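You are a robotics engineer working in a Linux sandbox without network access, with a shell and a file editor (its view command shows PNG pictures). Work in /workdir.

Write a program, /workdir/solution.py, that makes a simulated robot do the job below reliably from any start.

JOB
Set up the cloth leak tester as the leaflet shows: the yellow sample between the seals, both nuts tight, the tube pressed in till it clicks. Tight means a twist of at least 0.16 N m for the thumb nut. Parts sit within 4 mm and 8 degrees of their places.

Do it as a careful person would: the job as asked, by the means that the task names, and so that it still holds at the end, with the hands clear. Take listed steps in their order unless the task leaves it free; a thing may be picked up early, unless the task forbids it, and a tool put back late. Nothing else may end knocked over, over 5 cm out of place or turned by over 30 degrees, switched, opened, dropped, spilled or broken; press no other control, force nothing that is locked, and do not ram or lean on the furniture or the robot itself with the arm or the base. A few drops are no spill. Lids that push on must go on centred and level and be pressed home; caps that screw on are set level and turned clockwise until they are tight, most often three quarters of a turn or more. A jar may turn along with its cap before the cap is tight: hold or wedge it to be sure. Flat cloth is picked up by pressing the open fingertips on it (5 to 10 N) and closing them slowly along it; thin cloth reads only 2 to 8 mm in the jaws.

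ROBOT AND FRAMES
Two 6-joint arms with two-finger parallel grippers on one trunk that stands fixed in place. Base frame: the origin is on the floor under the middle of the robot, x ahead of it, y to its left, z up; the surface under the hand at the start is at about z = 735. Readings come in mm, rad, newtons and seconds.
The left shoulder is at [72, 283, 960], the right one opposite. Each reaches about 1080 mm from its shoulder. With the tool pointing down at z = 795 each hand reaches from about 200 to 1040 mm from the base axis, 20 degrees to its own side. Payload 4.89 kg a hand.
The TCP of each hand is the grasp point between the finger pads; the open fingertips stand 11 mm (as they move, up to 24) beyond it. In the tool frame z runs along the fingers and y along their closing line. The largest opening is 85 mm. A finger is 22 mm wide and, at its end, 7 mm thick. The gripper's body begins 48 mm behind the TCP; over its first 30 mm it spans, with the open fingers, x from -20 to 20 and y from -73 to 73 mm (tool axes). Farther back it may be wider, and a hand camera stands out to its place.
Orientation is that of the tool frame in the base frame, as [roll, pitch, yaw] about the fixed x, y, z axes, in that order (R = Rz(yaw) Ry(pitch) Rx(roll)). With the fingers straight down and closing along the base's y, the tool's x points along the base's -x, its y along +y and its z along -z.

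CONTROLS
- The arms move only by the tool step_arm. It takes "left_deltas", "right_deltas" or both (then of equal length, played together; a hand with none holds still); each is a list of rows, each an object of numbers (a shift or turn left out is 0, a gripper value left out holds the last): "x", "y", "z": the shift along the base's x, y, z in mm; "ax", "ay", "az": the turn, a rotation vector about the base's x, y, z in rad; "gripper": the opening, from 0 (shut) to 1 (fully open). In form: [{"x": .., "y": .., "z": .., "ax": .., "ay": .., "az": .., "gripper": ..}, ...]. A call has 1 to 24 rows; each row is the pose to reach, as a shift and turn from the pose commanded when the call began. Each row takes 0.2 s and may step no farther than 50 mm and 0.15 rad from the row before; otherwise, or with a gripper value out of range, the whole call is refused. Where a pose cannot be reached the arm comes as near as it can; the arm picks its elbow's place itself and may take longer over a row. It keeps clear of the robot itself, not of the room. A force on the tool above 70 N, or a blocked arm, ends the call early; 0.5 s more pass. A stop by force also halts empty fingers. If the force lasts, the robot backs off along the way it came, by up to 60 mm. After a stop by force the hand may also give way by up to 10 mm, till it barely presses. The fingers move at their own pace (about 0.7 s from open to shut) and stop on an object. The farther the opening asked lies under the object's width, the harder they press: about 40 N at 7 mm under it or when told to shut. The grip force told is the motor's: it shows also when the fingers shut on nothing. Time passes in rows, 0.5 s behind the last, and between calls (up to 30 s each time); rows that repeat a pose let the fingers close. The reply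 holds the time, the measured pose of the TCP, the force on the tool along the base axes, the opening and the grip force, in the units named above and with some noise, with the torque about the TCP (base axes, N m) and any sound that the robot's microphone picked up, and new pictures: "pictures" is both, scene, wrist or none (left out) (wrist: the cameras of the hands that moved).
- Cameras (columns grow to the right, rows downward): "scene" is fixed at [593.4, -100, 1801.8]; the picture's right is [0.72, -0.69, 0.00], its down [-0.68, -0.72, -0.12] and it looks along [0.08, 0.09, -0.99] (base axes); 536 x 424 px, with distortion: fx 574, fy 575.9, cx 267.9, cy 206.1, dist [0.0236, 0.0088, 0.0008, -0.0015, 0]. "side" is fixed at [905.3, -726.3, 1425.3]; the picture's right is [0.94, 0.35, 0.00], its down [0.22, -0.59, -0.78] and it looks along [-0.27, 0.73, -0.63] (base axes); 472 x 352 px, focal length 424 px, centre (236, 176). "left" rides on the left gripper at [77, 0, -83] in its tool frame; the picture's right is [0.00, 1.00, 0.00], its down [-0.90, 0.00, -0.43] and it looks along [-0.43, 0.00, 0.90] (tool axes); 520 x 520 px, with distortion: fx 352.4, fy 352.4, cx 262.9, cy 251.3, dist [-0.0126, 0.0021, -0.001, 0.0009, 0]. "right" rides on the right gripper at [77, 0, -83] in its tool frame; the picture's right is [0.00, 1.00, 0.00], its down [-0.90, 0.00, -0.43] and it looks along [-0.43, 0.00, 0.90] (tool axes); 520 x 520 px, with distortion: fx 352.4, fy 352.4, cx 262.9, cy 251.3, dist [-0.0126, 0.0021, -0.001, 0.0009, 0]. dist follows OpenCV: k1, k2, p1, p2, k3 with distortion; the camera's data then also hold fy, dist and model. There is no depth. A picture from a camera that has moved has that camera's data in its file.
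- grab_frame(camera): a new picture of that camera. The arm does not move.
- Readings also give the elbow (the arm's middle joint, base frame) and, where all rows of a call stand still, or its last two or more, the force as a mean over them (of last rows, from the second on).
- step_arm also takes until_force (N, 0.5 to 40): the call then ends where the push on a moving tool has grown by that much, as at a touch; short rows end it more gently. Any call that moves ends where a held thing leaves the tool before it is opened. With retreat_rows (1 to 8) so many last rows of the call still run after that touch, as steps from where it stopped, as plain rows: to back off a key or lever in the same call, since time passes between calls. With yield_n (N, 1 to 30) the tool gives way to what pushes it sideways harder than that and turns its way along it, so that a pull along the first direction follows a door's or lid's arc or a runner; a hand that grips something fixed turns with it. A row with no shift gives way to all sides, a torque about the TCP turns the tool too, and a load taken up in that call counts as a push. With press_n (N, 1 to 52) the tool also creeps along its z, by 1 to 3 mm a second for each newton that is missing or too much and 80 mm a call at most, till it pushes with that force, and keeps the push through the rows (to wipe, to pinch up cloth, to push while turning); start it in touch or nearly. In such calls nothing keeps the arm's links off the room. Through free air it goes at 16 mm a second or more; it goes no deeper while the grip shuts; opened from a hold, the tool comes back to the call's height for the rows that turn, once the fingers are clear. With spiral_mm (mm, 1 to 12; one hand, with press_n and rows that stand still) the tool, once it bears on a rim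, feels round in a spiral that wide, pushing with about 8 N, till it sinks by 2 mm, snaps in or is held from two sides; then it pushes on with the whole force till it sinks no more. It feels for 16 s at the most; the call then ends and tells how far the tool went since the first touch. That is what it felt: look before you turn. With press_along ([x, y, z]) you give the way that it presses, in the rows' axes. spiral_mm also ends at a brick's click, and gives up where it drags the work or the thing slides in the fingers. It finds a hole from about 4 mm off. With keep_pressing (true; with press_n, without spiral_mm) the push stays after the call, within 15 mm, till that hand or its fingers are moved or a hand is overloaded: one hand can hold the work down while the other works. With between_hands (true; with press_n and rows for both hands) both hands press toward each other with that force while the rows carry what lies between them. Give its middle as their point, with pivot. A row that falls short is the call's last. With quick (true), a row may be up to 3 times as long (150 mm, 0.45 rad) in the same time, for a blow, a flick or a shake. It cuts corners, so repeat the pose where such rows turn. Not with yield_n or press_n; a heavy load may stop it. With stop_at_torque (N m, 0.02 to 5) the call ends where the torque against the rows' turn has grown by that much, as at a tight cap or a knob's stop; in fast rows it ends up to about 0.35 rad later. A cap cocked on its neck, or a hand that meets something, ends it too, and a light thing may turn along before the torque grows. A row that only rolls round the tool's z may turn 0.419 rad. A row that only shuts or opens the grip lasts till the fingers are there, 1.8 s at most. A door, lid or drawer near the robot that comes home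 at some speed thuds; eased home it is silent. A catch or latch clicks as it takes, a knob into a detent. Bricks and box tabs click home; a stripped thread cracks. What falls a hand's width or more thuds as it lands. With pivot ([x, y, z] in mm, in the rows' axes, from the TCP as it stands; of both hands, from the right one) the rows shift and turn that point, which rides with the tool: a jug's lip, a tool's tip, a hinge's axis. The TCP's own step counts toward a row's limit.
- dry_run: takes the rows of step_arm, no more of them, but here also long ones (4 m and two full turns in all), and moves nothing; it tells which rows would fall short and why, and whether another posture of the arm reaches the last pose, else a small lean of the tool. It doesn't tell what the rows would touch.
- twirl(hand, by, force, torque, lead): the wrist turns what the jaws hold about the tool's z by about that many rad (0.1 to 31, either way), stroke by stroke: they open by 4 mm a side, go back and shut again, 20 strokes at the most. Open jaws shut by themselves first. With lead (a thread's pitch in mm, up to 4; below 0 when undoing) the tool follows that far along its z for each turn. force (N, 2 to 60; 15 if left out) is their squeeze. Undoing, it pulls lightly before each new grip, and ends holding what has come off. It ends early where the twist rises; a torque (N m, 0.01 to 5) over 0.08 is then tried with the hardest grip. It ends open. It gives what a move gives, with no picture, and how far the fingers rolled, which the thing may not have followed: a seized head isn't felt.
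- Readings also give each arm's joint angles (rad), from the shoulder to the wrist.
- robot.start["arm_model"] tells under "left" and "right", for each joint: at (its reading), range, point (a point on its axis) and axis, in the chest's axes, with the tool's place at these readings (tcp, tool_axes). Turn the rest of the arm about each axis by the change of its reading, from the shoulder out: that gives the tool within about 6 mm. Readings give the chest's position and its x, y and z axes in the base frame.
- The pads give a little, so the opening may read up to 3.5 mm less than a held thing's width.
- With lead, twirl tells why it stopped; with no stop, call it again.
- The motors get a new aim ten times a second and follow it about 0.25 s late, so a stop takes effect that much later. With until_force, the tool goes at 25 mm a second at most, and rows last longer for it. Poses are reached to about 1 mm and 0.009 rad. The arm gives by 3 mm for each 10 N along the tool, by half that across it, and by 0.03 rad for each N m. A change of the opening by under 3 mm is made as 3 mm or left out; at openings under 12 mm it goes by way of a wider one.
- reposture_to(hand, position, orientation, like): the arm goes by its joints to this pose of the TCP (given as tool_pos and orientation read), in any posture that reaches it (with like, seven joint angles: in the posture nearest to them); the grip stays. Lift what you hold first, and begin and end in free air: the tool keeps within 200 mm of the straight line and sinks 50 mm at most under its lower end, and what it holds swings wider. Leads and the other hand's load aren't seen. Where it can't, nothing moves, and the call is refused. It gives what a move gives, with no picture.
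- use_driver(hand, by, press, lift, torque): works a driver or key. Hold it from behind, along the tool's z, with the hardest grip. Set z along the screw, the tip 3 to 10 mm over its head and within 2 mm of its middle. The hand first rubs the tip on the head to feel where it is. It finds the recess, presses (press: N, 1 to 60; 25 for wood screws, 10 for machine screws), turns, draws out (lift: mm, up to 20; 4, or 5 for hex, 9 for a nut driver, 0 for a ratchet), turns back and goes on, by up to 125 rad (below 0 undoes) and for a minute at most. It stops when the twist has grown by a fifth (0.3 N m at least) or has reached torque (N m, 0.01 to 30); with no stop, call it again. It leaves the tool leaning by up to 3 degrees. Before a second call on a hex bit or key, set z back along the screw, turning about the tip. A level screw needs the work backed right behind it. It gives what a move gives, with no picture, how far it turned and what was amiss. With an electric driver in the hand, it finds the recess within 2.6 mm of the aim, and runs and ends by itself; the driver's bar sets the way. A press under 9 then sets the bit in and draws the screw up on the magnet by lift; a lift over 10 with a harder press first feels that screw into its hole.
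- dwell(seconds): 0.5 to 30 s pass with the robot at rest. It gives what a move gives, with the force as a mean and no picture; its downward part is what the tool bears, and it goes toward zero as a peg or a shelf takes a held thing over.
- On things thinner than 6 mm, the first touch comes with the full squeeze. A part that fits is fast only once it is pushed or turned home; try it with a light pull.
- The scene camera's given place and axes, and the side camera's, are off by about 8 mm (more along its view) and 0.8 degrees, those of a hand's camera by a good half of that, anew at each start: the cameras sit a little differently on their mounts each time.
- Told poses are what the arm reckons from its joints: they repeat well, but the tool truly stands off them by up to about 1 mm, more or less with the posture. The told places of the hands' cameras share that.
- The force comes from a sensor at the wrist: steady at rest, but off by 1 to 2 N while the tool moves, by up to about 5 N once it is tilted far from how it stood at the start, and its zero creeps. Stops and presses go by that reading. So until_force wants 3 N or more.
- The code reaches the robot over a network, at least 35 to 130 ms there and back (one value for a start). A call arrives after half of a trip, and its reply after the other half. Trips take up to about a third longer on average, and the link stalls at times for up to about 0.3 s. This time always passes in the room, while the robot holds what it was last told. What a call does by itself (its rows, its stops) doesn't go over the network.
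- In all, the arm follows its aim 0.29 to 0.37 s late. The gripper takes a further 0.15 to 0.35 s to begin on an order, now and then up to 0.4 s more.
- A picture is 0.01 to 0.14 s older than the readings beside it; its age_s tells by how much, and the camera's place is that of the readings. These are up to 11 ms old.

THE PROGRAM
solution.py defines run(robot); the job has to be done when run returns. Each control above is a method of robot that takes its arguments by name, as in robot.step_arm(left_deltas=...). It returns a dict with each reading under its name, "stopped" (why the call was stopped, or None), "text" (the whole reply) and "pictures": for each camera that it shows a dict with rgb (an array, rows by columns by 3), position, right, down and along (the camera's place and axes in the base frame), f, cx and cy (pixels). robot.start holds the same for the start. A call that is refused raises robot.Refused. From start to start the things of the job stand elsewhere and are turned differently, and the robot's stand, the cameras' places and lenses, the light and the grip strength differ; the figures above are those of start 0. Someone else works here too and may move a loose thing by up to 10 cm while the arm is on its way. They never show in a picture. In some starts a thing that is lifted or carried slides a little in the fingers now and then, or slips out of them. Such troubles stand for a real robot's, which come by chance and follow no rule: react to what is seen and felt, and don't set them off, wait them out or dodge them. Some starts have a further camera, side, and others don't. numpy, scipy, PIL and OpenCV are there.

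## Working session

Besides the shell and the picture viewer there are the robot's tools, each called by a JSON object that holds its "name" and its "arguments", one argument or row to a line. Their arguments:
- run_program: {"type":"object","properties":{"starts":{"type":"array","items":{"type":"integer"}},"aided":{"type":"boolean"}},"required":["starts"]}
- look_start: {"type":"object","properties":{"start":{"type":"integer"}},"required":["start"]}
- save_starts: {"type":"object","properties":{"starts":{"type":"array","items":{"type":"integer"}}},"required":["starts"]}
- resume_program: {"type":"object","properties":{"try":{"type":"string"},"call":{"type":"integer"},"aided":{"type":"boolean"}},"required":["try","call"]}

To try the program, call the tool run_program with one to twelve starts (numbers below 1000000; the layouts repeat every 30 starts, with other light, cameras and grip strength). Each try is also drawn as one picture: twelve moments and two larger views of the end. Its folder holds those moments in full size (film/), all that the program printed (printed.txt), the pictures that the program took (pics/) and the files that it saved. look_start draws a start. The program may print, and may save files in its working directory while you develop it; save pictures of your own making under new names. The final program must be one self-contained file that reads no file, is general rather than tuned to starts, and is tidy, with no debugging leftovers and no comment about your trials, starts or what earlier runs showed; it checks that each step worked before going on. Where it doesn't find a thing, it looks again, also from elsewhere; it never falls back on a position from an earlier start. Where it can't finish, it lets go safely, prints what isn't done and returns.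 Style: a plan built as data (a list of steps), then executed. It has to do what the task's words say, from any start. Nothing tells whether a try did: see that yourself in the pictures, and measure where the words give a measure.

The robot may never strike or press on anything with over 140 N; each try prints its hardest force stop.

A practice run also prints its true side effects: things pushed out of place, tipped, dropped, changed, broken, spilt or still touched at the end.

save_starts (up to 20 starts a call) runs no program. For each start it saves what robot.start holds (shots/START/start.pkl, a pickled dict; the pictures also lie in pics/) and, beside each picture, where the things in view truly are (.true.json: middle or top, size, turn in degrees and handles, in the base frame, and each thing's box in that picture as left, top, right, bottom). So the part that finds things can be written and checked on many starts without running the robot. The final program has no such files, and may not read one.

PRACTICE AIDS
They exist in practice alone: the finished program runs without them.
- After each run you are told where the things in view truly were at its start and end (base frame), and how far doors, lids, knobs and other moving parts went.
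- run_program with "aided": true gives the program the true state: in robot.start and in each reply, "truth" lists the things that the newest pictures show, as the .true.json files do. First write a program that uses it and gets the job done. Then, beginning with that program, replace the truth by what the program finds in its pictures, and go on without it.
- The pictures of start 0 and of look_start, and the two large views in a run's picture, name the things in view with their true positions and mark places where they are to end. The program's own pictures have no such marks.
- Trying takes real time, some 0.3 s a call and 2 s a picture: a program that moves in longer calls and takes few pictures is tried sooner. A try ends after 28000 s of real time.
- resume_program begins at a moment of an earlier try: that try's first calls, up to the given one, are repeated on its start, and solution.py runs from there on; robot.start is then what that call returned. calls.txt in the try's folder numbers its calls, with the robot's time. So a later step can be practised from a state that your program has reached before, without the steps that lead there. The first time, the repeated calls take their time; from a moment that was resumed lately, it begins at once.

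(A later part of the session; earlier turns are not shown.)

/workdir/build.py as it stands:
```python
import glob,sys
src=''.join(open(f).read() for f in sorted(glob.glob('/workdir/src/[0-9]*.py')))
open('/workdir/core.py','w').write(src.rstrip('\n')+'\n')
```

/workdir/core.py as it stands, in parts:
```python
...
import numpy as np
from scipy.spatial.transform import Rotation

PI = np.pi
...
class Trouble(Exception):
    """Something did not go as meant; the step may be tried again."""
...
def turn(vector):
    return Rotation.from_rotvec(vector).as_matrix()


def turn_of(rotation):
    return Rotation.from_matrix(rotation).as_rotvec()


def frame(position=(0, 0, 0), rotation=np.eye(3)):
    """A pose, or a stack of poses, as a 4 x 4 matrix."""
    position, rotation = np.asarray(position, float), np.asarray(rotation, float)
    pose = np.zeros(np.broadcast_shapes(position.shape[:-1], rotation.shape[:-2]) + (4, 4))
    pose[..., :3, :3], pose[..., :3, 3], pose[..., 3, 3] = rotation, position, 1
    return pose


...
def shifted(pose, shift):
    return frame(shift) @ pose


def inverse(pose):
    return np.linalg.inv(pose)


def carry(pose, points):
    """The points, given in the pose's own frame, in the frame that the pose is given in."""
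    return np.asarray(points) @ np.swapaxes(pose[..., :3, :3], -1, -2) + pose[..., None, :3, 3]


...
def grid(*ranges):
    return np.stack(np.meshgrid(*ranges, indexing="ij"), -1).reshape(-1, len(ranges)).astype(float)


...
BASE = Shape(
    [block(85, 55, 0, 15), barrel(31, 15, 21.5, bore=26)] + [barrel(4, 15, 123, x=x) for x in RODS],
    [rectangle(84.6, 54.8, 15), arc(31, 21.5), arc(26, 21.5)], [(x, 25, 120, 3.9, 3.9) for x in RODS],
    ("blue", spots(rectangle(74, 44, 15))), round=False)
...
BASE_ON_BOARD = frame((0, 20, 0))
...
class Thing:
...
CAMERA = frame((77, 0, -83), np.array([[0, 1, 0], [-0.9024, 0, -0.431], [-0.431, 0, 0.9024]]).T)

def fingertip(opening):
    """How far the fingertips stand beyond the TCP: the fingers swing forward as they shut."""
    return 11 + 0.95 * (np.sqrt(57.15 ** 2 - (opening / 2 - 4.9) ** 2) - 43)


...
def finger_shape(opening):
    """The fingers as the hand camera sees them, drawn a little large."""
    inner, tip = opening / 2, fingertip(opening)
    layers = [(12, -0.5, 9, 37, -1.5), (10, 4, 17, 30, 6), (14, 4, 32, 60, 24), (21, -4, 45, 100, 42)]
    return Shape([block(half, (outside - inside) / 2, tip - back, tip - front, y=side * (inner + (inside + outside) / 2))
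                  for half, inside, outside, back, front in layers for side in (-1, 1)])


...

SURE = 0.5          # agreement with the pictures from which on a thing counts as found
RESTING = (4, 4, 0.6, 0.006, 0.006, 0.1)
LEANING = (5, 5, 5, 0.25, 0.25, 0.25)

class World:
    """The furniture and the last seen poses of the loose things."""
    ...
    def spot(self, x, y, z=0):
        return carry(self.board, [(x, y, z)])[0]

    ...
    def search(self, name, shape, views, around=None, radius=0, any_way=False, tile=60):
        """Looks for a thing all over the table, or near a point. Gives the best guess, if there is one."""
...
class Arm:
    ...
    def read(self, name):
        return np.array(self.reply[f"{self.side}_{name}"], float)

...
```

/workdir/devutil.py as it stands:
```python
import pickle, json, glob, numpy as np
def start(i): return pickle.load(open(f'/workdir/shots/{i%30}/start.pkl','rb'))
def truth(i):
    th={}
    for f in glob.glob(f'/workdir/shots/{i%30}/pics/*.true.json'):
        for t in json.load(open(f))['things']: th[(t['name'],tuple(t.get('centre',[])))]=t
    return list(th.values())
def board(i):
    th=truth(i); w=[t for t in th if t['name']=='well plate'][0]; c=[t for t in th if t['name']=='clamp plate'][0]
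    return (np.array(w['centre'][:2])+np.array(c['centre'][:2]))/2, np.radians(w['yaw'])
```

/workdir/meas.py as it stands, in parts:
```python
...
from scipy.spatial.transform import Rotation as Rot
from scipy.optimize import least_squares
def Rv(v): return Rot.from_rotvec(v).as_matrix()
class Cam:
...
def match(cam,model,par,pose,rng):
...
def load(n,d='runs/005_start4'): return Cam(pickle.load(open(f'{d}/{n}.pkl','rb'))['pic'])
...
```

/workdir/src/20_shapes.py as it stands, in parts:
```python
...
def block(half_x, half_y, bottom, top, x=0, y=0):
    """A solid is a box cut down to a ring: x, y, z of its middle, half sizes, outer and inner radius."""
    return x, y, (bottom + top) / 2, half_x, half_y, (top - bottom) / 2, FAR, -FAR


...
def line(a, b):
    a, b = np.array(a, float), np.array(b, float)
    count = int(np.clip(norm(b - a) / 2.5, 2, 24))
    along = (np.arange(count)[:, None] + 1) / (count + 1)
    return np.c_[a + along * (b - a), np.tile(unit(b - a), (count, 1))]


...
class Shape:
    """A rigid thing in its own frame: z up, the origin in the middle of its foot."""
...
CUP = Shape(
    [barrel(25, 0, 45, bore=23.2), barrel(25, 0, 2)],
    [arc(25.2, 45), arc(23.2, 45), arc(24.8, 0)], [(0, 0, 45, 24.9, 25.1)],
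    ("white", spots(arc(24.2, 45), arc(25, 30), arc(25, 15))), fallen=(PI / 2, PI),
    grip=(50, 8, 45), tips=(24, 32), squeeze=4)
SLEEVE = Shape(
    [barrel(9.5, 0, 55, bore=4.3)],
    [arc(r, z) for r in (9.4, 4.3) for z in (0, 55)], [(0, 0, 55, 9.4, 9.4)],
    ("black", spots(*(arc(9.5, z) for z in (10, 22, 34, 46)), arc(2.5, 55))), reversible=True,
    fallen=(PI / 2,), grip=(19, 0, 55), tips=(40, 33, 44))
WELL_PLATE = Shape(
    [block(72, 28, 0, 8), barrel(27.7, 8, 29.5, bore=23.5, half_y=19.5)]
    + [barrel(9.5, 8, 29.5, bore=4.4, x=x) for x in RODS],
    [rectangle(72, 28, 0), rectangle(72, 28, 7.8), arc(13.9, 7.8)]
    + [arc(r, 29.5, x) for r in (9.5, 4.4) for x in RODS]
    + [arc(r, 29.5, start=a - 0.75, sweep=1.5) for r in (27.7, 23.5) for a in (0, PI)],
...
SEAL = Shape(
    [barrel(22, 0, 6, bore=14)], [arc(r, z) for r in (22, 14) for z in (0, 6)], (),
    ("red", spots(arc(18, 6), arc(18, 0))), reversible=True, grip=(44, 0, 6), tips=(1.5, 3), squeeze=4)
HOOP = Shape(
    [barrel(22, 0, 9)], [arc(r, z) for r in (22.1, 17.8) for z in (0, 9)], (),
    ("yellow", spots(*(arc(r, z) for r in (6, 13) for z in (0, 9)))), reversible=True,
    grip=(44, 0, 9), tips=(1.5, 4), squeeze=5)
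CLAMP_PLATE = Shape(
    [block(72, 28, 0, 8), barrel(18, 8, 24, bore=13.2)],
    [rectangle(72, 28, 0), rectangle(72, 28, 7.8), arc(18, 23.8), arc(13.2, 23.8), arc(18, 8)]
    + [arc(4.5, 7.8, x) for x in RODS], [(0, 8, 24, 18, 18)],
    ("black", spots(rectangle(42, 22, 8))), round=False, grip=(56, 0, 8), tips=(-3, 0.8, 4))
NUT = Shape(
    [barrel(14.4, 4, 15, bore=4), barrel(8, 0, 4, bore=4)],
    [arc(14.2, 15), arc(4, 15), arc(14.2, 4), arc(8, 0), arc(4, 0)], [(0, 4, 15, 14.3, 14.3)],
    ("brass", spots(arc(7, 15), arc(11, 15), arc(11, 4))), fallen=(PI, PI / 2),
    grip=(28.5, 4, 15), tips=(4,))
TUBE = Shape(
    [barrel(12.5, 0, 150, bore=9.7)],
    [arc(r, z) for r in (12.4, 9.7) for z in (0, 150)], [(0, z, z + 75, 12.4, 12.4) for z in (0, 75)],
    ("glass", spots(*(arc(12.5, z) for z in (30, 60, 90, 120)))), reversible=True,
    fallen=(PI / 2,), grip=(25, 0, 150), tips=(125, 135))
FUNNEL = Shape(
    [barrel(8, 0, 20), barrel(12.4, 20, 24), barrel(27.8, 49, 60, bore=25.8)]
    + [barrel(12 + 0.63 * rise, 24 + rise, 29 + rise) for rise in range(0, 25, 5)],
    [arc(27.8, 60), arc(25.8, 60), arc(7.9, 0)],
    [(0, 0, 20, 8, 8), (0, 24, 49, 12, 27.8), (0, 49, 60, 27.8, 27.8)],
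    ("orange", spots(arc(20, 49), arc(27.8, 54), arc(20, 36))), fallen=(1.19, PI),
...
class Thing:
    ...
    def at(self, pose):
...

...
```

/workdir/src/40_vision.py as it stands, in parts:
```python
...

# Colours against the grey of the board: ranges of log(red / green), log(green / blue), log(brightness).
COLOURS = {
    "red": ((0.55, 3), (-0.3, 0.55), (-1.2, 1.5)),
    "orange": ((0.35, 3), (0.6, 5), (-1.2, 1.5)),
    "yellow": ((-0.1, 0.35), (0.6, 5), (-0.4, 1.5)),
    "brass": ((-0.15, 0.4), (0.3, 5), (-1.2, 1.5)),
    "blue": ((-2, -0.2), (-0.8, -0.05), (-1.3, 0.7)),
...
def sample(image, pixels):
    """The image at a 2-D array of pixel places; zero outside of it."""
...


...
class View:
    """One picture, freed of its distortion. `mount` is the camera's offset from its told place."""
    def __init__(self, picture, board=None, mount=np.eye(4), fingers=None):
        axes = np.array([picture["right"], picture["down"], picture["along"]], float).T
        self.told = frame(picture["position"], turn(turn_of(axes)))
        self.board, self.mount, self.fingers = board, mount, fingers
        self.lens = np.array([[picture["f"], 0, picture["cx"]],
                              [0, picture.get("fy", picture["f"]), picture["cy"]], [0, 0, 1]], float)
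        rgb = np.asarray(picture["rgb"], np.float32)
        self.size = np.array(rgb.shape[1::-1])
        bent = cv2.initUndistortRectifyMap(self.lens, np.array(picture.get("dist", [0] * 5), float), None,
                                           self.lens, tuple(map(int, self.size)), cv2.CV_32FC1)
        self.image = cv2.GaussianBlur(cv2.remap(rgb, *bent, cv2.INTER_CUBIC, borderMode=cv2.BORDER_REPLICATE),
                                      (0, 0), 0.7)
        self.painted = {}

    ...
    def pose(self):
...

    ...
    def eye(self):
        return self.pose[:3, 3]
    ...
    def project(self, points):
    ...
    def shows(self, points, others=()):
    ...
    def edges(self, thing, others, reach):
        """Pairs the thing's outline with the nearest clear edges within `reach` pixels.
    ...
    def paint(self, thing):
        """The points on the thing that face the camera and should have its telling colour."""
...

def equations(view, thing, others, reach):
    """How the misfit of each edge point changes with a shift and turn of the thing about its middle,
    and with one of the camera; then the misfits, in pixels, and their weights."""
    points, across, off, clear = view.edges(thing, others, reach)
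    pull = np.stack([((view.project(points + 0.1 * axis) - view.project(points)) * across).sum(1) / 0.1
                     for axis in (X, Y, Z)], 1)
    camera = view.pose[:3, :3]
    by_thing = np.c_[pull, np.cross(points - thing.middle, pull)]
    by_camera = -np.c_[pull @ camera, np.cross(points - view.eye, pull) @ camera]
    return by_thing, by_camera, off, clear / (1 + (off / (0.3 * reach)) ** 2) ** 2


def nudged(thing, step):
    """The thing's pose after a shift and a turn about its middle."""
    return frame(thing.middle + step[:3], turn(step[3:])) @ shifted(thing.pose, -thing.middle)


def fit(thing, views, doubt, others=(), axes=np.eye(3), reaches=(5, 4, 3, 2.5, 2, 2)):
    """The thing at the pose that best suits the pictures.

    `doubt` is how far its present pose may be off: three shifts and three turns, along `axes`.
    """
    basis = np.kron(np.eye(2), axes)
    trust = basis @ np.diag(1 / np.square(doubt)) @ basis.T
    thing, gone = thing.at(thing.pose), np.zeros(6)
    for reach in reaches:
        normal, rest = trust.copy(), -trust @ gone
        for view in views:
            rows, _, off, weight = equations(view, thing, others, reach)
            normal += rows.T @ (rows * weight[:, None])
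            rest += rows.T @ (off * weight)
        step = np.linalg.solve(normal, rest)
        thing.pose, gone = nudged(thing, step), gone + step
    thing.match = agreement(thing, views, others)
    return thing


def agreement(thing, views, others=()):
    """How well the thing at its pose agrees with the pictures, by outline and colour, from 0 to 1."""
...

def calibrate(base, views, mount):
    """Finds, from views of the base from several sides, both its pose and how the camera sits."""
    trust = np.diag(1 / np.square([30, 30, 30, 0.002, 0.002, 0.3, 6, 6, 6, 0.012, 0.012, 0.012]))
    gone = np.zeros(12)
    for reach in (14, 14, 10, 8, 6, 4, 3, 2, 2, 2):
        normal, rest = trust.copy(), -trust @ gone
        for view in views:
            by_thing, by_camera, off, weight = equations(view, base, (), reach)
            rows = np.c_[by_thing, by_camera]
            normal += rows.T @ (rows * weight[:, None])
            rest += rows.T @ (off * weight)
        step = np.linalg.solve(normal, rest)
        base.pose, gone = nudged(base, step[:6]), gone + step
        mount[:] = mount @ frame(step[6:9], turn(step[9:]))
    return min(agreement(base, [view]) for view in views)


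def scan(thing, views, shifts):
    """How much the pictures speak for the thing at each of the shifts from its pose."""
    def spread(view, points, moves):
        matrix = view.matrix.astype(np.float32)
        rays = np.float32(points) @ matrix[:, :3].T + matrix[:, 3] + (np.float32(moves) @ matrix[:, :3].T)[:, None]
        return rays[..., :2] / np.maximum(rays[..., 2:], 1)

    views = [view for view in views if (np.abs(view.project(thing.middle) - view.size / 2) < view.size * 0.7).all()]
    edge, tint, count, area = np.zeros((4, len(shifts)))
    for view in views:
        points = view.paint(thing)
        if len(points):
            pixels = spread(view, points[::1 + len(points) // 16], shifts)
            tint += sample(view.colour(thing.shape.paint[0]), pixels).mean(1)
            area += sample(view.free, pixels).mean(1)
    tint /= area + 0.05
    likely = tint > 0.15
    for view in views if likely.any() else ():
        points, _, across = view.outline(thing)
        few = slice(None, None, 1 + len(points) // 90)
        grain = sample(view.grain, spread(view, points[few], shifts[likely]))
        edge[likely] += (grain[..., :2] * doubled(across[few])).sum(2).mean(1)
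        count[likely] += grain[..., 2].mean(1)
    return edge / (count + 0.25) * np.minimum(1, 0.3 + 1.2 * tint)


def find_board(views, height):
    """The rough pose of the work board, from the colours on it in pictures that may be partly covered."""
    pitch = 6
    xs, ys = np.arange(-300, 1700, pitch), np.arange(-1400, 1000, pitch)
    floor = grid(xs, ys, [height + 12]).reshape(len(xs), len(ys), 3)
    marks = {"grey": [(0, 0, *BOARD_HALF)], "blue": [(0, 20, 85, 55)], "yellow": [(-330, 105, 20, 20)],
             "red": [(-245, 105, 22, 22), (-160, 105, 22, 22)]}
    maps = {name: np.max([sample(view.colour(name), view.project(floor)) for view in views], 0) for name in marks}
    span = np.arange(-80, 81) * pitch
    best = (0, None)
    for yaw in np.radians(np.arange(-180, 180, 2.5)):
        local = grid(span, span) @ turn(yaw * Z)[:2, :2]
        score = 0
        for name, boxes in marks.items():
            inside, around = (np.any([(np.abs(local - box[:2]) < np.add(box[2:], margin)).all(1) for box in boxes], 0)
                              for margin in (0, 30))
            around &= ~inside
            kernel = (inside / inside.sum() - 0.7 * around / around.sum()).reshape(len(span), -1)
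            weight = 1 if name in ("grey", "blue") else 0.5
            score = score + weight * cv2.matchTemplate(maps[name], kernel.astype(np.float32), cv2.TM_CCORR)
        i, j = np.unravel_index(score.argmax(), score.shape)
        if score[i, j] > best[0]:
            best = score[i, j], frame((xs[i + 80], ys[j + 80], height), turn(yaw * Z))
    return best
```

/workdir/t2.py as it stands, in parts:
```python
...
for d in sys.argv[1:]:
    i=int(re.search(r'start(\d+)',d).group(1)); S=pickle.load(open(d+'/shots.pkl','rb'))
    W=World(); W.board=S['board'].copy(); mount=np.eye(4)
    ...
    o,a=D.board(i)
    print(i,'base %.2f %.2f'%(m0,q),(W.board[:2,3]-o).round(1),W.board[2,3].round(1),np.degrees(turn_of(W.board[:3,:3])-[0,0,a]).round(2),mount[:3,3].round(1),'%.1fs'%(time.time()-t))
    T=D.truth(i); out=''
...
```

View /workdir/v/a.png

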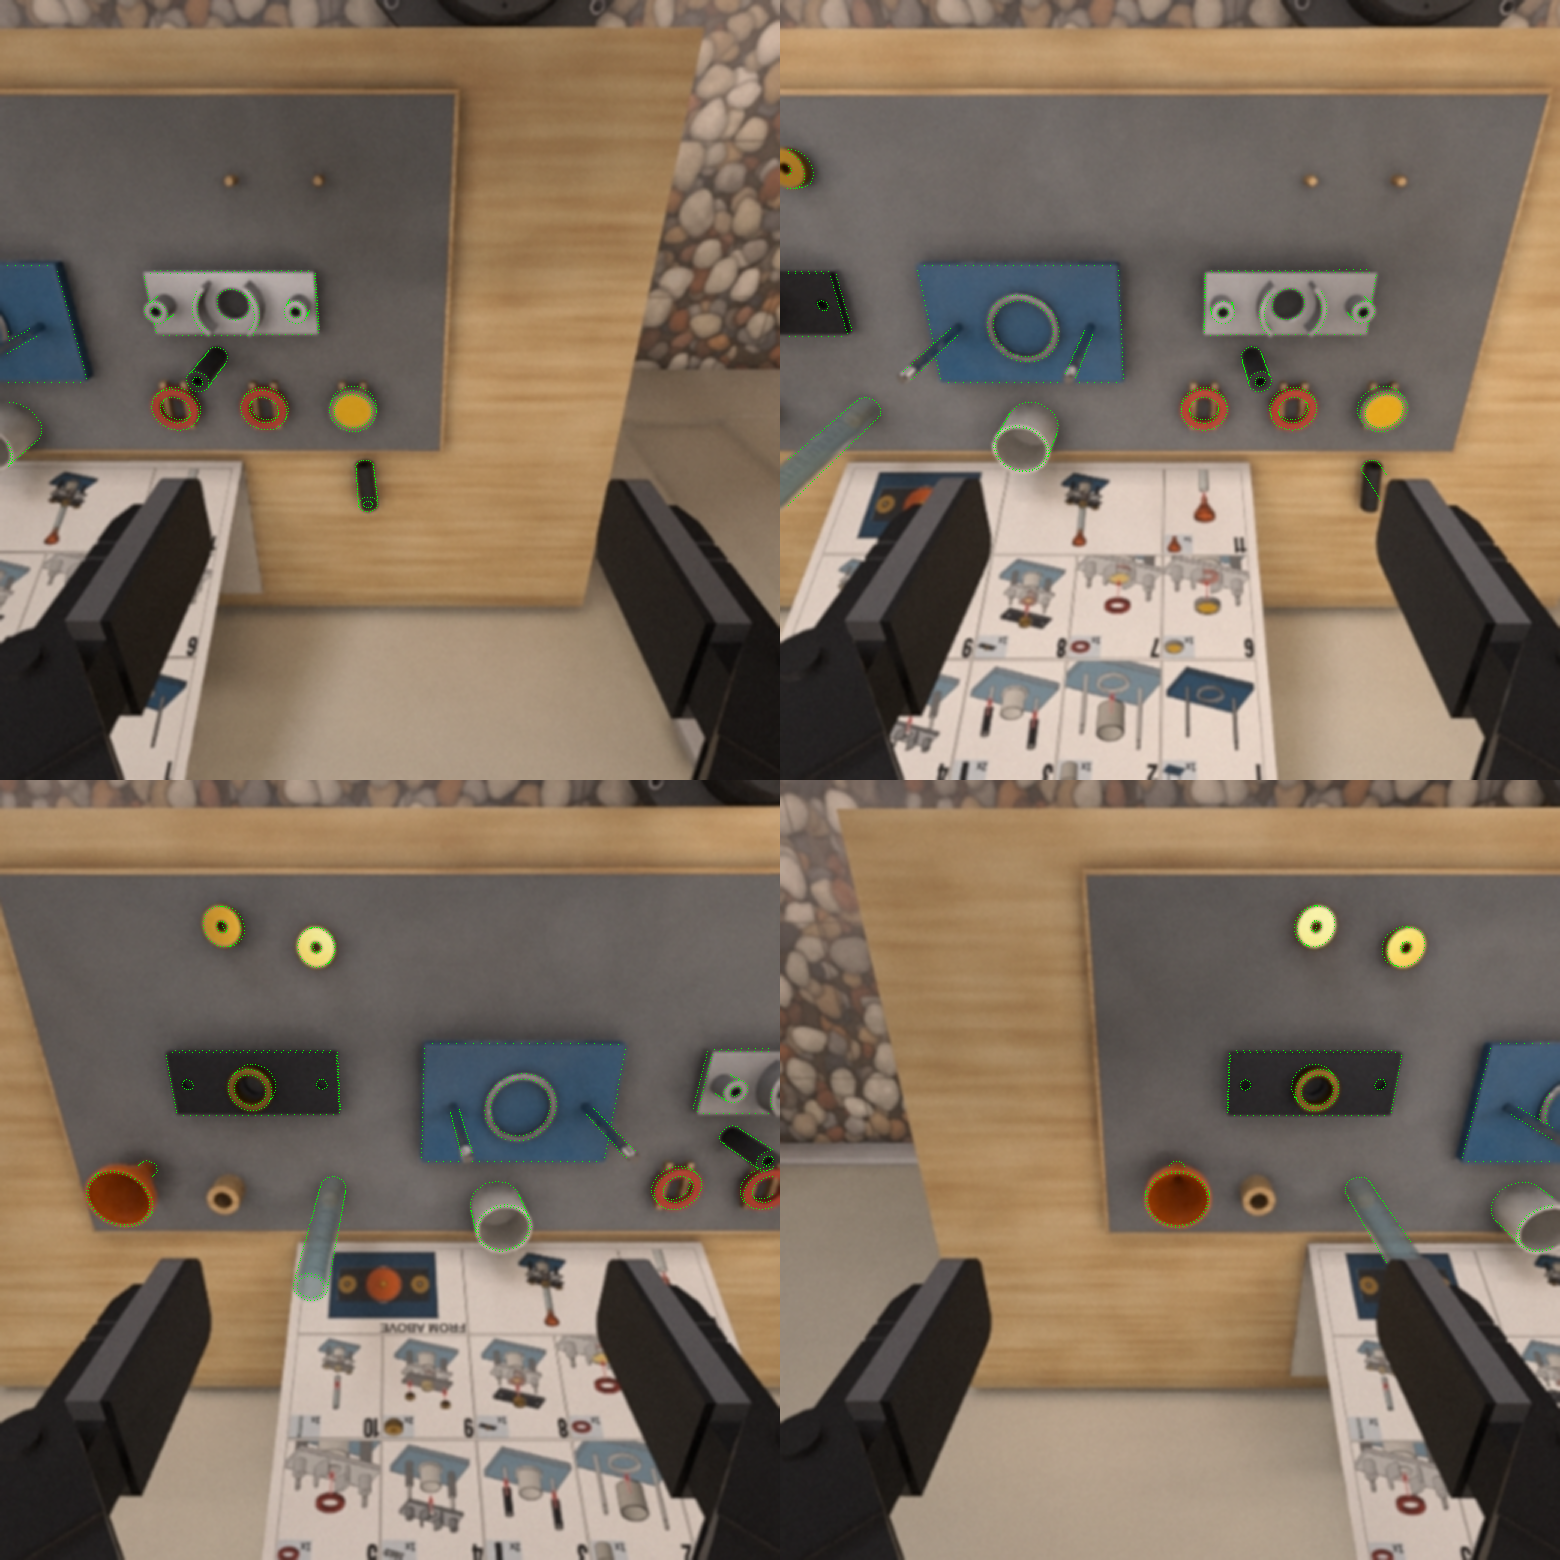

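```bash
cd /workdir; sed -i 's/np.square(\[30, 30, 30, 0.002, 0.002, 0.3, 6, 6, 6, 0.012, 0.012, 0.012\])/np.square([30, 30, 30, 1e-5, 1e-5, 0.3, 6, 6, 6, 0.012, 0.012, 0.012])/' src/40_vision.py; python3 build.py; cat > t3.py <<'E'
import time,sys,pickle,glob,re
from core import *
import devutil as D
np.set_printoptions(linewidth=200,suppress=True)
for d in sys.argv[1:]:
    i=int(re.search(r'start(\d+)',d).group(1)); S=pickle.load(open(d+'/shots.pkl','rb'))
    for sel in(slice(4,None),slice(0,None)):
        W=World(); W.board=S['board'].copy(); mount=np.eye(4)
        V=[View(s['pic'],W.board,mount,Thing('f',finger_shape(s['opening']),s['pose'])) for s in S['shots']]
        base=W.search('base',BASE,V[:4],W.spot(0,20),50)
        base.pose=frame(base.pose[:3,3],turn(turn_of(base.pose[:3,:3])[2]*Z))
        q=calibrate(base,V[sel],mount); W.board[:]=base.pose@inverse(BASE_ON_BOARD)
        o,a=D.board(i)
        print(i,'%.2f'%q,(W.board[:2,3]-o).round(1),W.board[2,3].round(1),np.degrees(turn_of(W.board[:3,:3])-[0,0,a]).round(2),mount[:3,3].round(1),np.degrees(turn_of(mount[:3,:3])).round(2))
    for v,s in zip(V,S['shots']):
        f=fit(base,[v],(3,3,.1,1e-4,1e-4,.02)); print('   %.2f %.2f'%(agreement(base,[v]),f.match),len(v.edges(base,(),2)[0]),(f.pose[:3,3]-base.pose[:3,3]).round(2),np.degrees(turn_of(f.pose[:3,:3]@base.pose[:3,:3].T))[2].round(2),s['pic']['age_s'],s['pose'][:3,3],s['pose'][:3,2].round(2))
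E
python3 t3.py runs/006_start25 runs/006_start12 runs/006_start1
```

```text
25 0.31 [-3.7 -1. ] 744.7 [-0.   -0.   -0.55] [ 0.7 -2.4  2.2] [-0.42 -0.41  0.19]
25 0.32 [-3.8 -1.1] 744.8 [-0.    0.   -0.09] [-0.2 -1.3  2.4] [-0.21 -0.18 -0.05]
   0.73 0.75 76 [-0.06 -0.57 -0.  ] -0.05 0.034 [ 466.6  263.7 1121.4] [-0. -0. -1.]
   0.73 0.75 283 [ 0.01  0.27 -0.  ] 0.15 0.029 [ 628.6  102.8 1121.7] [-0.  0. -1.]
   0.74 0.74 284 [-0.08  0.31  0.  ] 0.01 0.024 [ 773.   -88.9 1114.9] [ 0.07  0.05 -1.  ]
   0.72 0.73 60 [ 0.22 -0.19  0.  ] 0.13 0.028 [ 895.8 -298.6 1092.7] [ 0.19  0.17 -0.97]
   0.84 0.85 285 [ 0.08 -0.04 -0.03] 0.06 0.04 [718.8   3.9 957.9] [ 0.27  0.32 -0.91]
   0.37 0.40 286 [-0.07  0.55 -0.  ] -0.52 0.041 [780.8  66.6 978.9] [-0. -0. -1.]
   0.70 0.71 281 [ 0.03 -0.03 -0.  ] 0.27 0.042 [771.6  66.2 980.3] [-0.  0. -1.]
   0.32 0.33 286 [-0.27 -0.31  0.  ] 0.1 0.029 [770.4  76.7 980.4] [-0. -0. -1.]
   0.32 0.33 281 [ 0.07 -0.11 -0.  ] -0.26 0.028 [781.4  77.1 979.6] [ 0. -0. -1.]
12 0.84 [-0.9  1.2] 743.8 [-0.    0.    0.19] [ 0.6  6.5 -4.1] [ 0.58 -0.03 -0.27]
12 0.80 [-0.9  1.3] 744.4 [-0.    0.    0.01] [ 1.2  2.7 -2.5] [-0.08 -0.19 -0.11]
   0.84 0.84 120 [ 0.03 -0.15 -0.  ] -0.29 0.03 [ 543.1   67.9 1121.6] [ 0. -0. -1.]
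   0.89 0.89 286 [ 0.12 -0.16 -0.01] 0.14 0.016 [ 712.4 -101.7 1121.5] [-0.  0. -1.]
   0.89 0.90 284 [ 0.06  0.17 -0.01] -0.0 0.035 [ 857.1 -292.9 1114.7] [ 0.07  0.05 -1.  ]
   0.81 0.85 61 [-0.52  0.02 -0.  ] 0.16 0.02 [ 957.  -521.7 1076.5] [ 0.26  0.22 -0.94]
   0.91 0.92 286 [-0.11  0.1  -0.01] -0.08 0.046 [ 802.8 -200.   958.5] [ 0.28  0.32 -0.9 ]
   0.80 0.80 286 [ 0.01  0.13 -0.01] 0.08 0.036 [ 864.7 -137.4  979.6] [ 0. -0. -1.]
   0.83 0.83 284 [ 0.06 -0.11 -0.02] 0.05 0.029 [ 865.1 -124.1  980.2] [-0.04 -0.07 -1.  ]
   0.82 0.83 286 [ 0.06 -0.14 -0.01] -0.02 0.041 [ 854.1 -126.6  979.5] [-0.  0. -1.]
   0.83 0.83 282 [ 0.06  0.02 -0.  ] 0.08 0.031 [ 865.7 -127.6  980.4] [-0.  0. -1.]
1 0.73 [ 0.6 -0.9] 745.6 [-0.    0.   -0.41] [-1.2  0.4  3.3] [ 0.07 -0.32  0.24]
1 0.71 [ 0.6 -1. ] 745.8 [-0.   -0.   -0.12] [-1.2 -0.1  3.6] [-0.03 -0.28  0.02]
   0.82 0.83 61 [-0.15  0.25 -0.  ] -0.04 0.047 [ 380.3 -176.4 1121.9] [ 0.  0. -1.]
   0.90 0.91 284 [ 0.06 -0.22 -0.  ] 0.03 0.02 [ 380.7 -415.5 1121.4] [ 0.  0. -1.]
   0.87 0.87 285 [ 0.01  0.07 -0.  ] 0.2 0.027 [ 381.1 -656.4 1121.7] [ 0.  0. -1.]
   0.82 0.82 86 [-0.17  0.06 -0.  ] 0.24 0.034 [ 380.9 -896.2 1120.6] [ 0.  0. -1.]
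   0.92 0.92 286 [-0.   -0.02  0.04] 0.06 0.026 [ 374.3 -535.8  958.7] [ 0.42 -0.   -0.91]
   0.71 0.71 286 [-0.21  0.09 -0.02] -0.31 0.031 [ 464.5 -543.6  979.5] [-0.  0. -1.]
   0.83 0.83 283 [ 0.02  0.03 -0.01] -0.04 0.036 [ 538.9 -536.2  965.2] [-0.43 -0.   -0.9 ]
   0.86 0.86 286 [-0.03 -0.09 -0.01] -0.02 0.017 [ 464.1 -528.4  979.6] [ 0. -0. -1.]
   0.81 0.82 280 [ 0.16  0.02 -0.  ] 0.01 0.022 [ 471.4 -536.7  979.6] [ 0.  0. -1.]
```

```bash
cd /workdir/src && python3 - <<'E'
s=open('40_vision.py').read()
a=s.index('def equations('); b=s.index('def nudged')
s=s[:a]+s[b:]
s=s.replace('''            rows, _, off, weight = equations(view, thing, others, reach)
''','''            points, across, off, clear = view.edges(thing, others, reach)
            pull = np.stack([((view.project(points + 0.1 * axis) - view.project(points)) * across).sum(1) / 0.1
                             for axis in (X, Y, Z)], 1)
            rows = np.c_[pull, np.cross(points - thing.middle, pull)]
            weight = clear / (1 + (off / (0.3 * reach)) ** 2) ** 2
''')
a=s.index('def calibrate('); b=s.index('def scan(')
s=s[:a]+s[b:]
a=s.index('def find_board')
s=s[:a]+'''def seek(thing, views, shifts, doubt, others=(), axes=np.eye(3), turns=((0, 0, 0),)):
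    """The thing fitted to the pictures, starting from the best of these shifts and turns along `axes`."""
    shifts = shifts @ axes.T
    starts = [thing.at(nudged(thing, np.r_[0, 0, 0, axes @ step])) for step in turns]
    scores = np.array([scan(start, views, shifts) for start in starts])
    which, shift = np.unravel_index(scores.argmax(), scores.shape)
    return fit(thing.at(shifted(starts[which].pose, shifts[shift])), views, doubt, others, axes)


def calibrate(base, views, mount):
    """Finds how the hand camera sits, and with it the base's pose, from views of the base and of the pads.

    Each view is first matched by itself. Gives the base, and the middling misfit in pixels.
    """
    hand = View({**views[0].picture, "rgb": np.mean([view.picture["rgb"] for view in views], 0)}, mount=mount)
    hand.told = CAMERA
    span = np.arange(-13, 13.1, 0.5)
    pads = seek(Thing("pads", PADS, np.eye(4)), [hand], grid(span, span, np.arange(-12, 13, 3)),
                (2, 2, 4, 0.01, 0.01, 0.01), axes=CAMERA[:3, :3])
    span = np.arange(-20, 20.1, 1)
    alone = [seek(base, [view], grid(span, span, (-8, 0, 8)), (5, 5, 8, 0.02, 0.02, 0.03)) for view in views]
    sightings = []
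    for view, thing in [(hand, pads)] + list(zip(views, alone)):
        points, across, off, clear = view.edges(thing, (), 2)
        if thing.match > SURE:
            sightings.append((view, carry(inverse(thing.pose), points), view.project(points) + off[:, None] * across,
                              across * clear[:, None]))
    if len(sightings) < 5:
        raise Trouble("the base does not show well enough to calibrate the camera")
    heading = np.arctan2(base.pose[1, 0], base.pose[0, 0])

    def misfit(values):
        mount[:] = frame(values[:3], turn(values[3:6] / 400))
        pose = frame(base.pose[:3, 3] + values[6:9], turn((heading + values[9] / 400) * Z))
        errors = [((view.project(points if view is hand else carry(pose, points)) - pixels) * across).sum(1)
                  for view, points, pixels, across in sightings]
        return np.r_[np.concatenate(errors), values[:6] / 5], pose

    errors, pose = misfit(least_squares(lambda values: misfit(values)[0], np.zeros(10), loss="soft_l1", f_scale=0.5).x)
    return base.at(pose), np.median(np.abs(errors))


'''+s[a:]
s=s.replace("self.board, self.mount, self.fingers = board, mount, fingers","self.picture, self.board, self.mount, self.fingers = picture, board, mount, fingers")
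s=s.replace('''# Colours against''','''SURE = 0.5      # agreement with the pictures from which on a thing counts as found

# Colours against''')
s=s.replace('''    "grey":''','''    "any": ((-9, 9), (-9, 9), (-9, 9)),
    "grey":''')
s=s.replace('''    views = [view for view in views if (np.abs(view.project(thing.middle) - view.size / 2) < view.size * 0.7).all()]
''','''    if len(shifts) > 20000:
        return np.concatenate([scan(thing, views, half) for half in np.array_split(shifts, 2)])
    views = [view for view in views if (np.abs(view.project(thing.middle) - view.size / 2) < view.size * 0.7).all()]
''')
open('40_vision.py','w').write(s)
s=open('50_world.py').read()
s=s.replace("SURE = 0.5          # agreement with the pictures from which on a thing counts as found\n","")
open('50_world.py','w').write(s)
s=open('10_geometry.py').read()
s=s.replace("from scipy.spatial","from scipy.optimize import least_squares\nfrom scipy.spatial")
open('10_geometry.py','w').write(s)
s=open('30_body.py').read()
s=s.replace('''def fingertip(opening):''','''PADS = Shape(
    [block(11, 3.3, -26, 11, y=side * 45.9) for side in (-1, 1)],
    [line(np.multiply(a, (1, side, 1)), np.multiply(b, (1, side, 1))) for side in (-1, 1) for a, b in (
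        ((11, 42.6, 11), (11, 49.2, 11)), ((11, 42.6, 11), (-11, 42.6, 11)), ((11, 42.6, 11), (11, 42.6, -26)),
        ((11, 49.2, 11), (11, 49.2, -26)), ((-11, 42.6, 11), (-11, 42.6, -26)), ((11, 42.6, -26), (-11, 42.6, -26)))],
    (), ("any", np.array([(12, 46, 0), (12, -46, 0)])))


def fingertip(opening):''').replace("T)\n\n\nPADS","T)\nPADS")
open('30_body.py','w').write(s)
s=open('20_shapes.py').read()
s=s.replace("fallen=(PI / 2, PI),\n    grip=(50","fallen=(0.3, PI / 2, PI),\n    grip=(50")
open('20_shapes.py','w').write(s)
E
cd ..; python3 build.py; cat > t3.py <<'E'
import time,sys,pickle,glob,re
from core import *
import core
import devutil as D
np.set_printoptions(linewidth=200,suppress=True)
oseek=core.seek; log=[]
def sk(*a,**k):
    r=oseek(*a,**k); log.append(r); return r
core.seek=sk
for d in sys.argv[1:]:
    i=int(re.search(r'start(\d+)',d).group(1)); S=pickle.load(open(d+'/shots.pkl','rb'))
    W=World(); W.board=S['board'].copy(); mount=np.eye(4); t=time.time(); log.clear()
    V=[View(s['pic'],W.board,mount,Thing('f',finger_shape(s['opening']),s['pose'])) for s in S['shots']]
    base=W.search('base',BASE,V[:4],W.spot(0,20),50)
    base,q=calibrate(base,V,mount); W.board[:]=base.pose@inverse(BASE_ON_BOARD)
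    o,a=D.board(i)
    print(i,'%.2f'%q,(W.board[:2,3]-o).round(1),W.board[2,3].round(1),np.degrees(turn_of(W.board[:3,:3])-[0,0,a]).round(2),mount[:3,3].round(1),np.degrees(turn_of(mount[:3,:3])).round(2),[round(float(t.match),2) for t in log],round(time.time()-t,1))
    hand=View({**V[0].picture,"rgb":np.mean([v.picture["rgb"] for v in V],0)},mount=mount); hand.told=CAMERA
    f=fit(Thing('p',PADS,np.eye(4)),[hand],(2,2,2,.01,.01,.01)); print('   pads',f.match.round(2),f.pose[:3,3].round(2),np.degrees(turn_of(f.pose[:3,:3])).round(2))
    for v,s in zip(V,S['shots']):
        f=fit(base,[v],(3,3,.1,1e-4,1e-4,.02)); dd=inverse(s['pose']@CAMERA)@v.told
        print('   %.2f %.2f'%(agreement(base,[v]),f.match),(f.pose[:3,3]-base.pose[:3,3]).round(2),np.degrees(turn_of(f.pose[:3,:3]@base.pose[:3,:3].T))[2].round(2),'drift',dd[:3,3].round(1),np.degrees(turn_of(dd[:3,:3])).round(2))
E
python3 t3.py runs/006_start25 runs/006_start12 runs/006_start1
cat > t4.py <<'E'
from core import *
import core, devutil as D, collections
SH={'well plate':WELL_PLATE,'clamp plate':CLAMP_PLATE,'seal ring':SEAL,'cloth sample hoop':HOOP,'sight tube':TUBE,'funnel':FUNNEL,'drip cup':CUP,'thumb nut':NUT,'leg sleeve':SLEEVE,'tester base':BASE}
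st=collections.defaultdict(list); ms=collections.defaultdict(list)
keep=dict(COLOURS)
for k in COLOURS: COLOURS[k]=keep['any']
for i in range(30):
    s=D.start(i); o,a=D.board(i); B=frame([*o,745.5],turn(a*Z))
    for h in('left','right'):
        T=frame(s[h+'_tool_pos'],Rotation.from_euler('xyz',s[h+'_orientation']).as_matrix())
        v=View(s['pictures'][h],B,np.eye(4),Thing('f',finger_shape(85),T))
        for t in D.truth(i):
            if t['name'] not in SH or t.get('tilt'): continue
            sh=SH[t['name']]; th=Thing('x',sh,frame(np.array(t['centre'])-sh.middle,turn(a*Z)))
            if v.shows(carry(th.pose,sh.hull)).mean()<.8: continue
            sp=np.arange(-14,14.1,1.); f=seek(th,[v],grid(sp,sp,[0]),(3,3,5,.02,.02,.02)); ms[t['name']].append(f.match)
            P=v.paint(f); P=P[v.shows(P)]
            if f.match>.4 and len(P): st[t['name']].append(np.median(sample(v.tones,v.project(P)[None])[0],0))
for n,x in st.items():
    x=np.array(x); print(n,len(x),'match',np.percentile(ms[n],[0,10,50]).round(2),[np.percentile(x[:,k],[0,10,90,100]).round(2).tolist() for k in range(3)])
E
python3 t4.py
```

```text
25 0.22 [ 0.  -0.8] 745.4 [0.   0.   0.03] [-2.9  1.2  3.4] [-0.22 -0.15 -0.06] [0.63, 0.79, 0.76, 0.74, 0.71, 0.86, 0.77, 0.72, 0.79, 0.82] 1.2
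   pads 0.64 [ 0.06  0.06 -0.09] [0.07 0.02 0.14]
   0.73 0.75 [-0.54 -0.19 -0.  ] -0.15 drift [-0.7  0.2  0.5] [ 0.04  0.06 -0.05]
   0.75 0.75 [-0.26 -0.17 -0.01] 0.1 drift [-0.9  0.2  0.5] [ 0.04  0.12 -0.1 ]
   0.74 0.74 [-0.19 -0.24  0.  ] -0.08 drift [-0.9  0.6  0.6] [ 0.13  0.12 -0.06]
   0.71 0.73 [ 0.   -0.52 -0.  ] 0.04 drift [-0.7  0.1  0.6] [ 0.08  0.08 -0.06]
   0.84 0.85 [0.15 0.22 0.01] 0.02 drift [-0.6  0.1  0.3] [ 0.09  0.13 -0.01]
   0.74 0.75 [ 0.06 -0.07  0.01] -0.01 drift [-0.3 -0.8 -0. ] [-0.05  0.07 -0.03]
   0.71 0.71 [-0.11  0.03 -0.01] 0.14 drift [-0.6  0.   0.3] [ 0.09  0.04 -0.07]
   0.76 0.77 [ 0.12 -0.2  -0.01] 0.13 drift [0.3 0.5 0.5] [ 0.07  0.02 -0.04]
   0.81 0.82 [-0.03  0.    0.  ] -0.11 drift [ 0.8 -0.2  0.3] [ 0.03 -0.05 -0.16]
12 0.27 [-0.9  1.3] 742.9 [0.   0.   0.07] [ 1.3  2.6 -1.4] [ 0.01 -0.2  -0.16] [0.61, 0.85, 0.9, 0.91, 0.85, 0.92, 0.86, 0.87, 0.88, 0.87] 1.2
   pads 0.71 [ 0.12 -0.01  1.13] [ 0.01 -0.06  0.03]
   0.84 0.84 [ 0.07 -0.27 -0.  ] -0.32 drift [0.3 0.5 0.5] [ 0.11  0.12 -0.15]
   0.88 0.89 [-0.06 -0.32 -0.  ] 0.16 drift [0.7 0.2 0.4] [ 0.04  0.03 -0.18]
   0.90 0.90 [-0.18 -0.06 -0.01] -0.05 drift [0.5 0.5 0.7] [ 0.08  0.13 -0.13]
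   0.81 0.85 [-0.52 -0.12 -0.  ] 0.11 drift [ 0.9 -0.1  0.5] [ 0.08  0.14 -0.1 ]
   0.85 0.91 [0.26 0.56 0.01] -0.08 drift [0.8 0.1 0.6] [ 0.05  0.07 -0.08]
   0.82 0.81 [ 0.02  0.07 -0.01] 0.08 drift [-0.6  0.9  0.7] [ 0.05  0.12 -0.12]
   0.82 0.83 [-0.1  -0.22 -0.02] -0.01 drift [0.8 0.5 0.6] [ 0.01  0.1  -0.17]
   0.82 0.82 [ 0.04 -0.06 -0.01] -0.05 drift [ 0.7 -0.6  0.2] [ 0.07  0.01 -0.12]
   0.83 0.83 [ 0.15  0.05 -0.  ] 0.06 drift [-1.1 -0.6  0.5] [ 0.04  0.09 -0.12]
1 0.21 [ 0.5 -1. ] 745.2 [-0.   -0.   -0.15] [-1.3  0.1  4.1] [ 0.06 -0.27  0.02] [0.54, 0.84, 0.92, 0.88, 0.82, 0.92, 0.79, 0.89, 0.9, 0.84] 1.2
   pads 0.65 [ 0.08  0.04 -0.08] [-0.01 -0.06  0.13]
   0.81 0.83 [-0.27  0.31 -0.  ] 0.02 drift [-0.7  0.5  0.6] [ 0.06  0.03 -0.09]
   0.90 0.91 [-0.08 -0.18 -0.  ] 0.06 drift [-0.5  0.2  0.3] [ 0.02 -0.03 -0.11]
   0.87 0.87 [-0.14  0.04 -0.  ] 0.2 drift [-1.   0.4  0.6] [ 0.06  0.04 -0.09]
   0.82 0.82 [-0.28  0.04 -0.  ] 0.25 drift [-0.9  0.3  0.4] [ 0.09  0.03 -0.09]
   0.89 0.92 [ 0.35 -0.04  0.04] 0.08 drift [-0.9  0.1  0.5] [-0.01  0.04 -0.02]
   0.71 0.71 [-0.05  0.11 -0.02] -0.25 drift [-0.4 -0.6 -0.2] [ 0.08  0.04 -0.05]
   0.82 0.83 [-0.05  0.01 -0.  ] -0.01 drift [-0.8  0.5  0.2] [ 0.02  0.06 -0.01]
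   0.87 0.86 [ 0.05 -0.06 -0.01] 0.01 drift [0.1 0.7 0.4] [ 0.08 -0.01  0.01]
   0.81 0.82 [ 0.27  0.05 -0.  ] 0.0 drift [ 0.5 -0.4 -0. ] [ 0.03  0.02 -0.01]
seal ring 49 match [0.62 0.69 0.72] [[0.78, 0.8, 0.86, 0.89], [0.2, 0.21, 0.26, 0.27], [-0.26, -0.23, -0.12, -0.09]]
cloth sample hoop 30 match [0.64 0.75 0.8 ] [[0.1, 0.21, 0.24, 0.24], [0.58, 1.08, 1.46, 1.5], [-0.11, -0.05, 0.2, 0.39]]
drip cup 22 match [0.45 0.68 0.82] [[-0.05, -0.01, 0.04, 0.05], [-0.04, 0.0, 0.06, 0.08], [0.0, 0.1, 0.5, 0.54]]
clamp plate 23 match [0.73 0.76 0.81] [[-0.01, -0.0, 0.03, 0.05], [-0.06, -0.02, 0.03, 0.04], [-1.11, -1.06, -0.76, -0.65]]
funnel 23 match [0.23 0.63 0.75] [[0.49, 0.59, 0.78, 0.85], [0.51, 0.79, 1.17, 1.49], [-1.0, -0.91, -0.31, -0.09]]
thumb nut 55 match [0.64 0.78 0.83] [[0.04, 0.24, 0.31, 0.32], [0.52, 0.99, 1.08, 1.11], [-0.55, -0.47, -0.08, 0.56]]
well plate 20 match [0.75 0.76 0.82] [[-0.04, -0.03, 0.01, 0.02], [-0.04, -0.04, -0.01, 0.02], [0.05, 0.47, 0.71, 0.87]]
leg sleeve 39 match [0.68 0.81 0.87] [[-0.02, -0.01, 0.07, 0.15], [-0.03, -0.02, 0.08, 0.18], [-1.29, -1.05, -0.72, -0.54]]
sight tube 10 match [0.37 0.48 0.63] [[-0.13, -0.08, -0.04, -0.04], [-0.05, -0.04, 0.03, 0.04], [0.01, 0.04, 0.38, 0.48]]
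tester base 7 match [0.85 0.85 0.89] [[-0.4, -0.4, -0.34, -0.33], [-0.28, -0.27, -0.24, -0.24], [-0.2, -0.2, -0.15, -0.15]]
```

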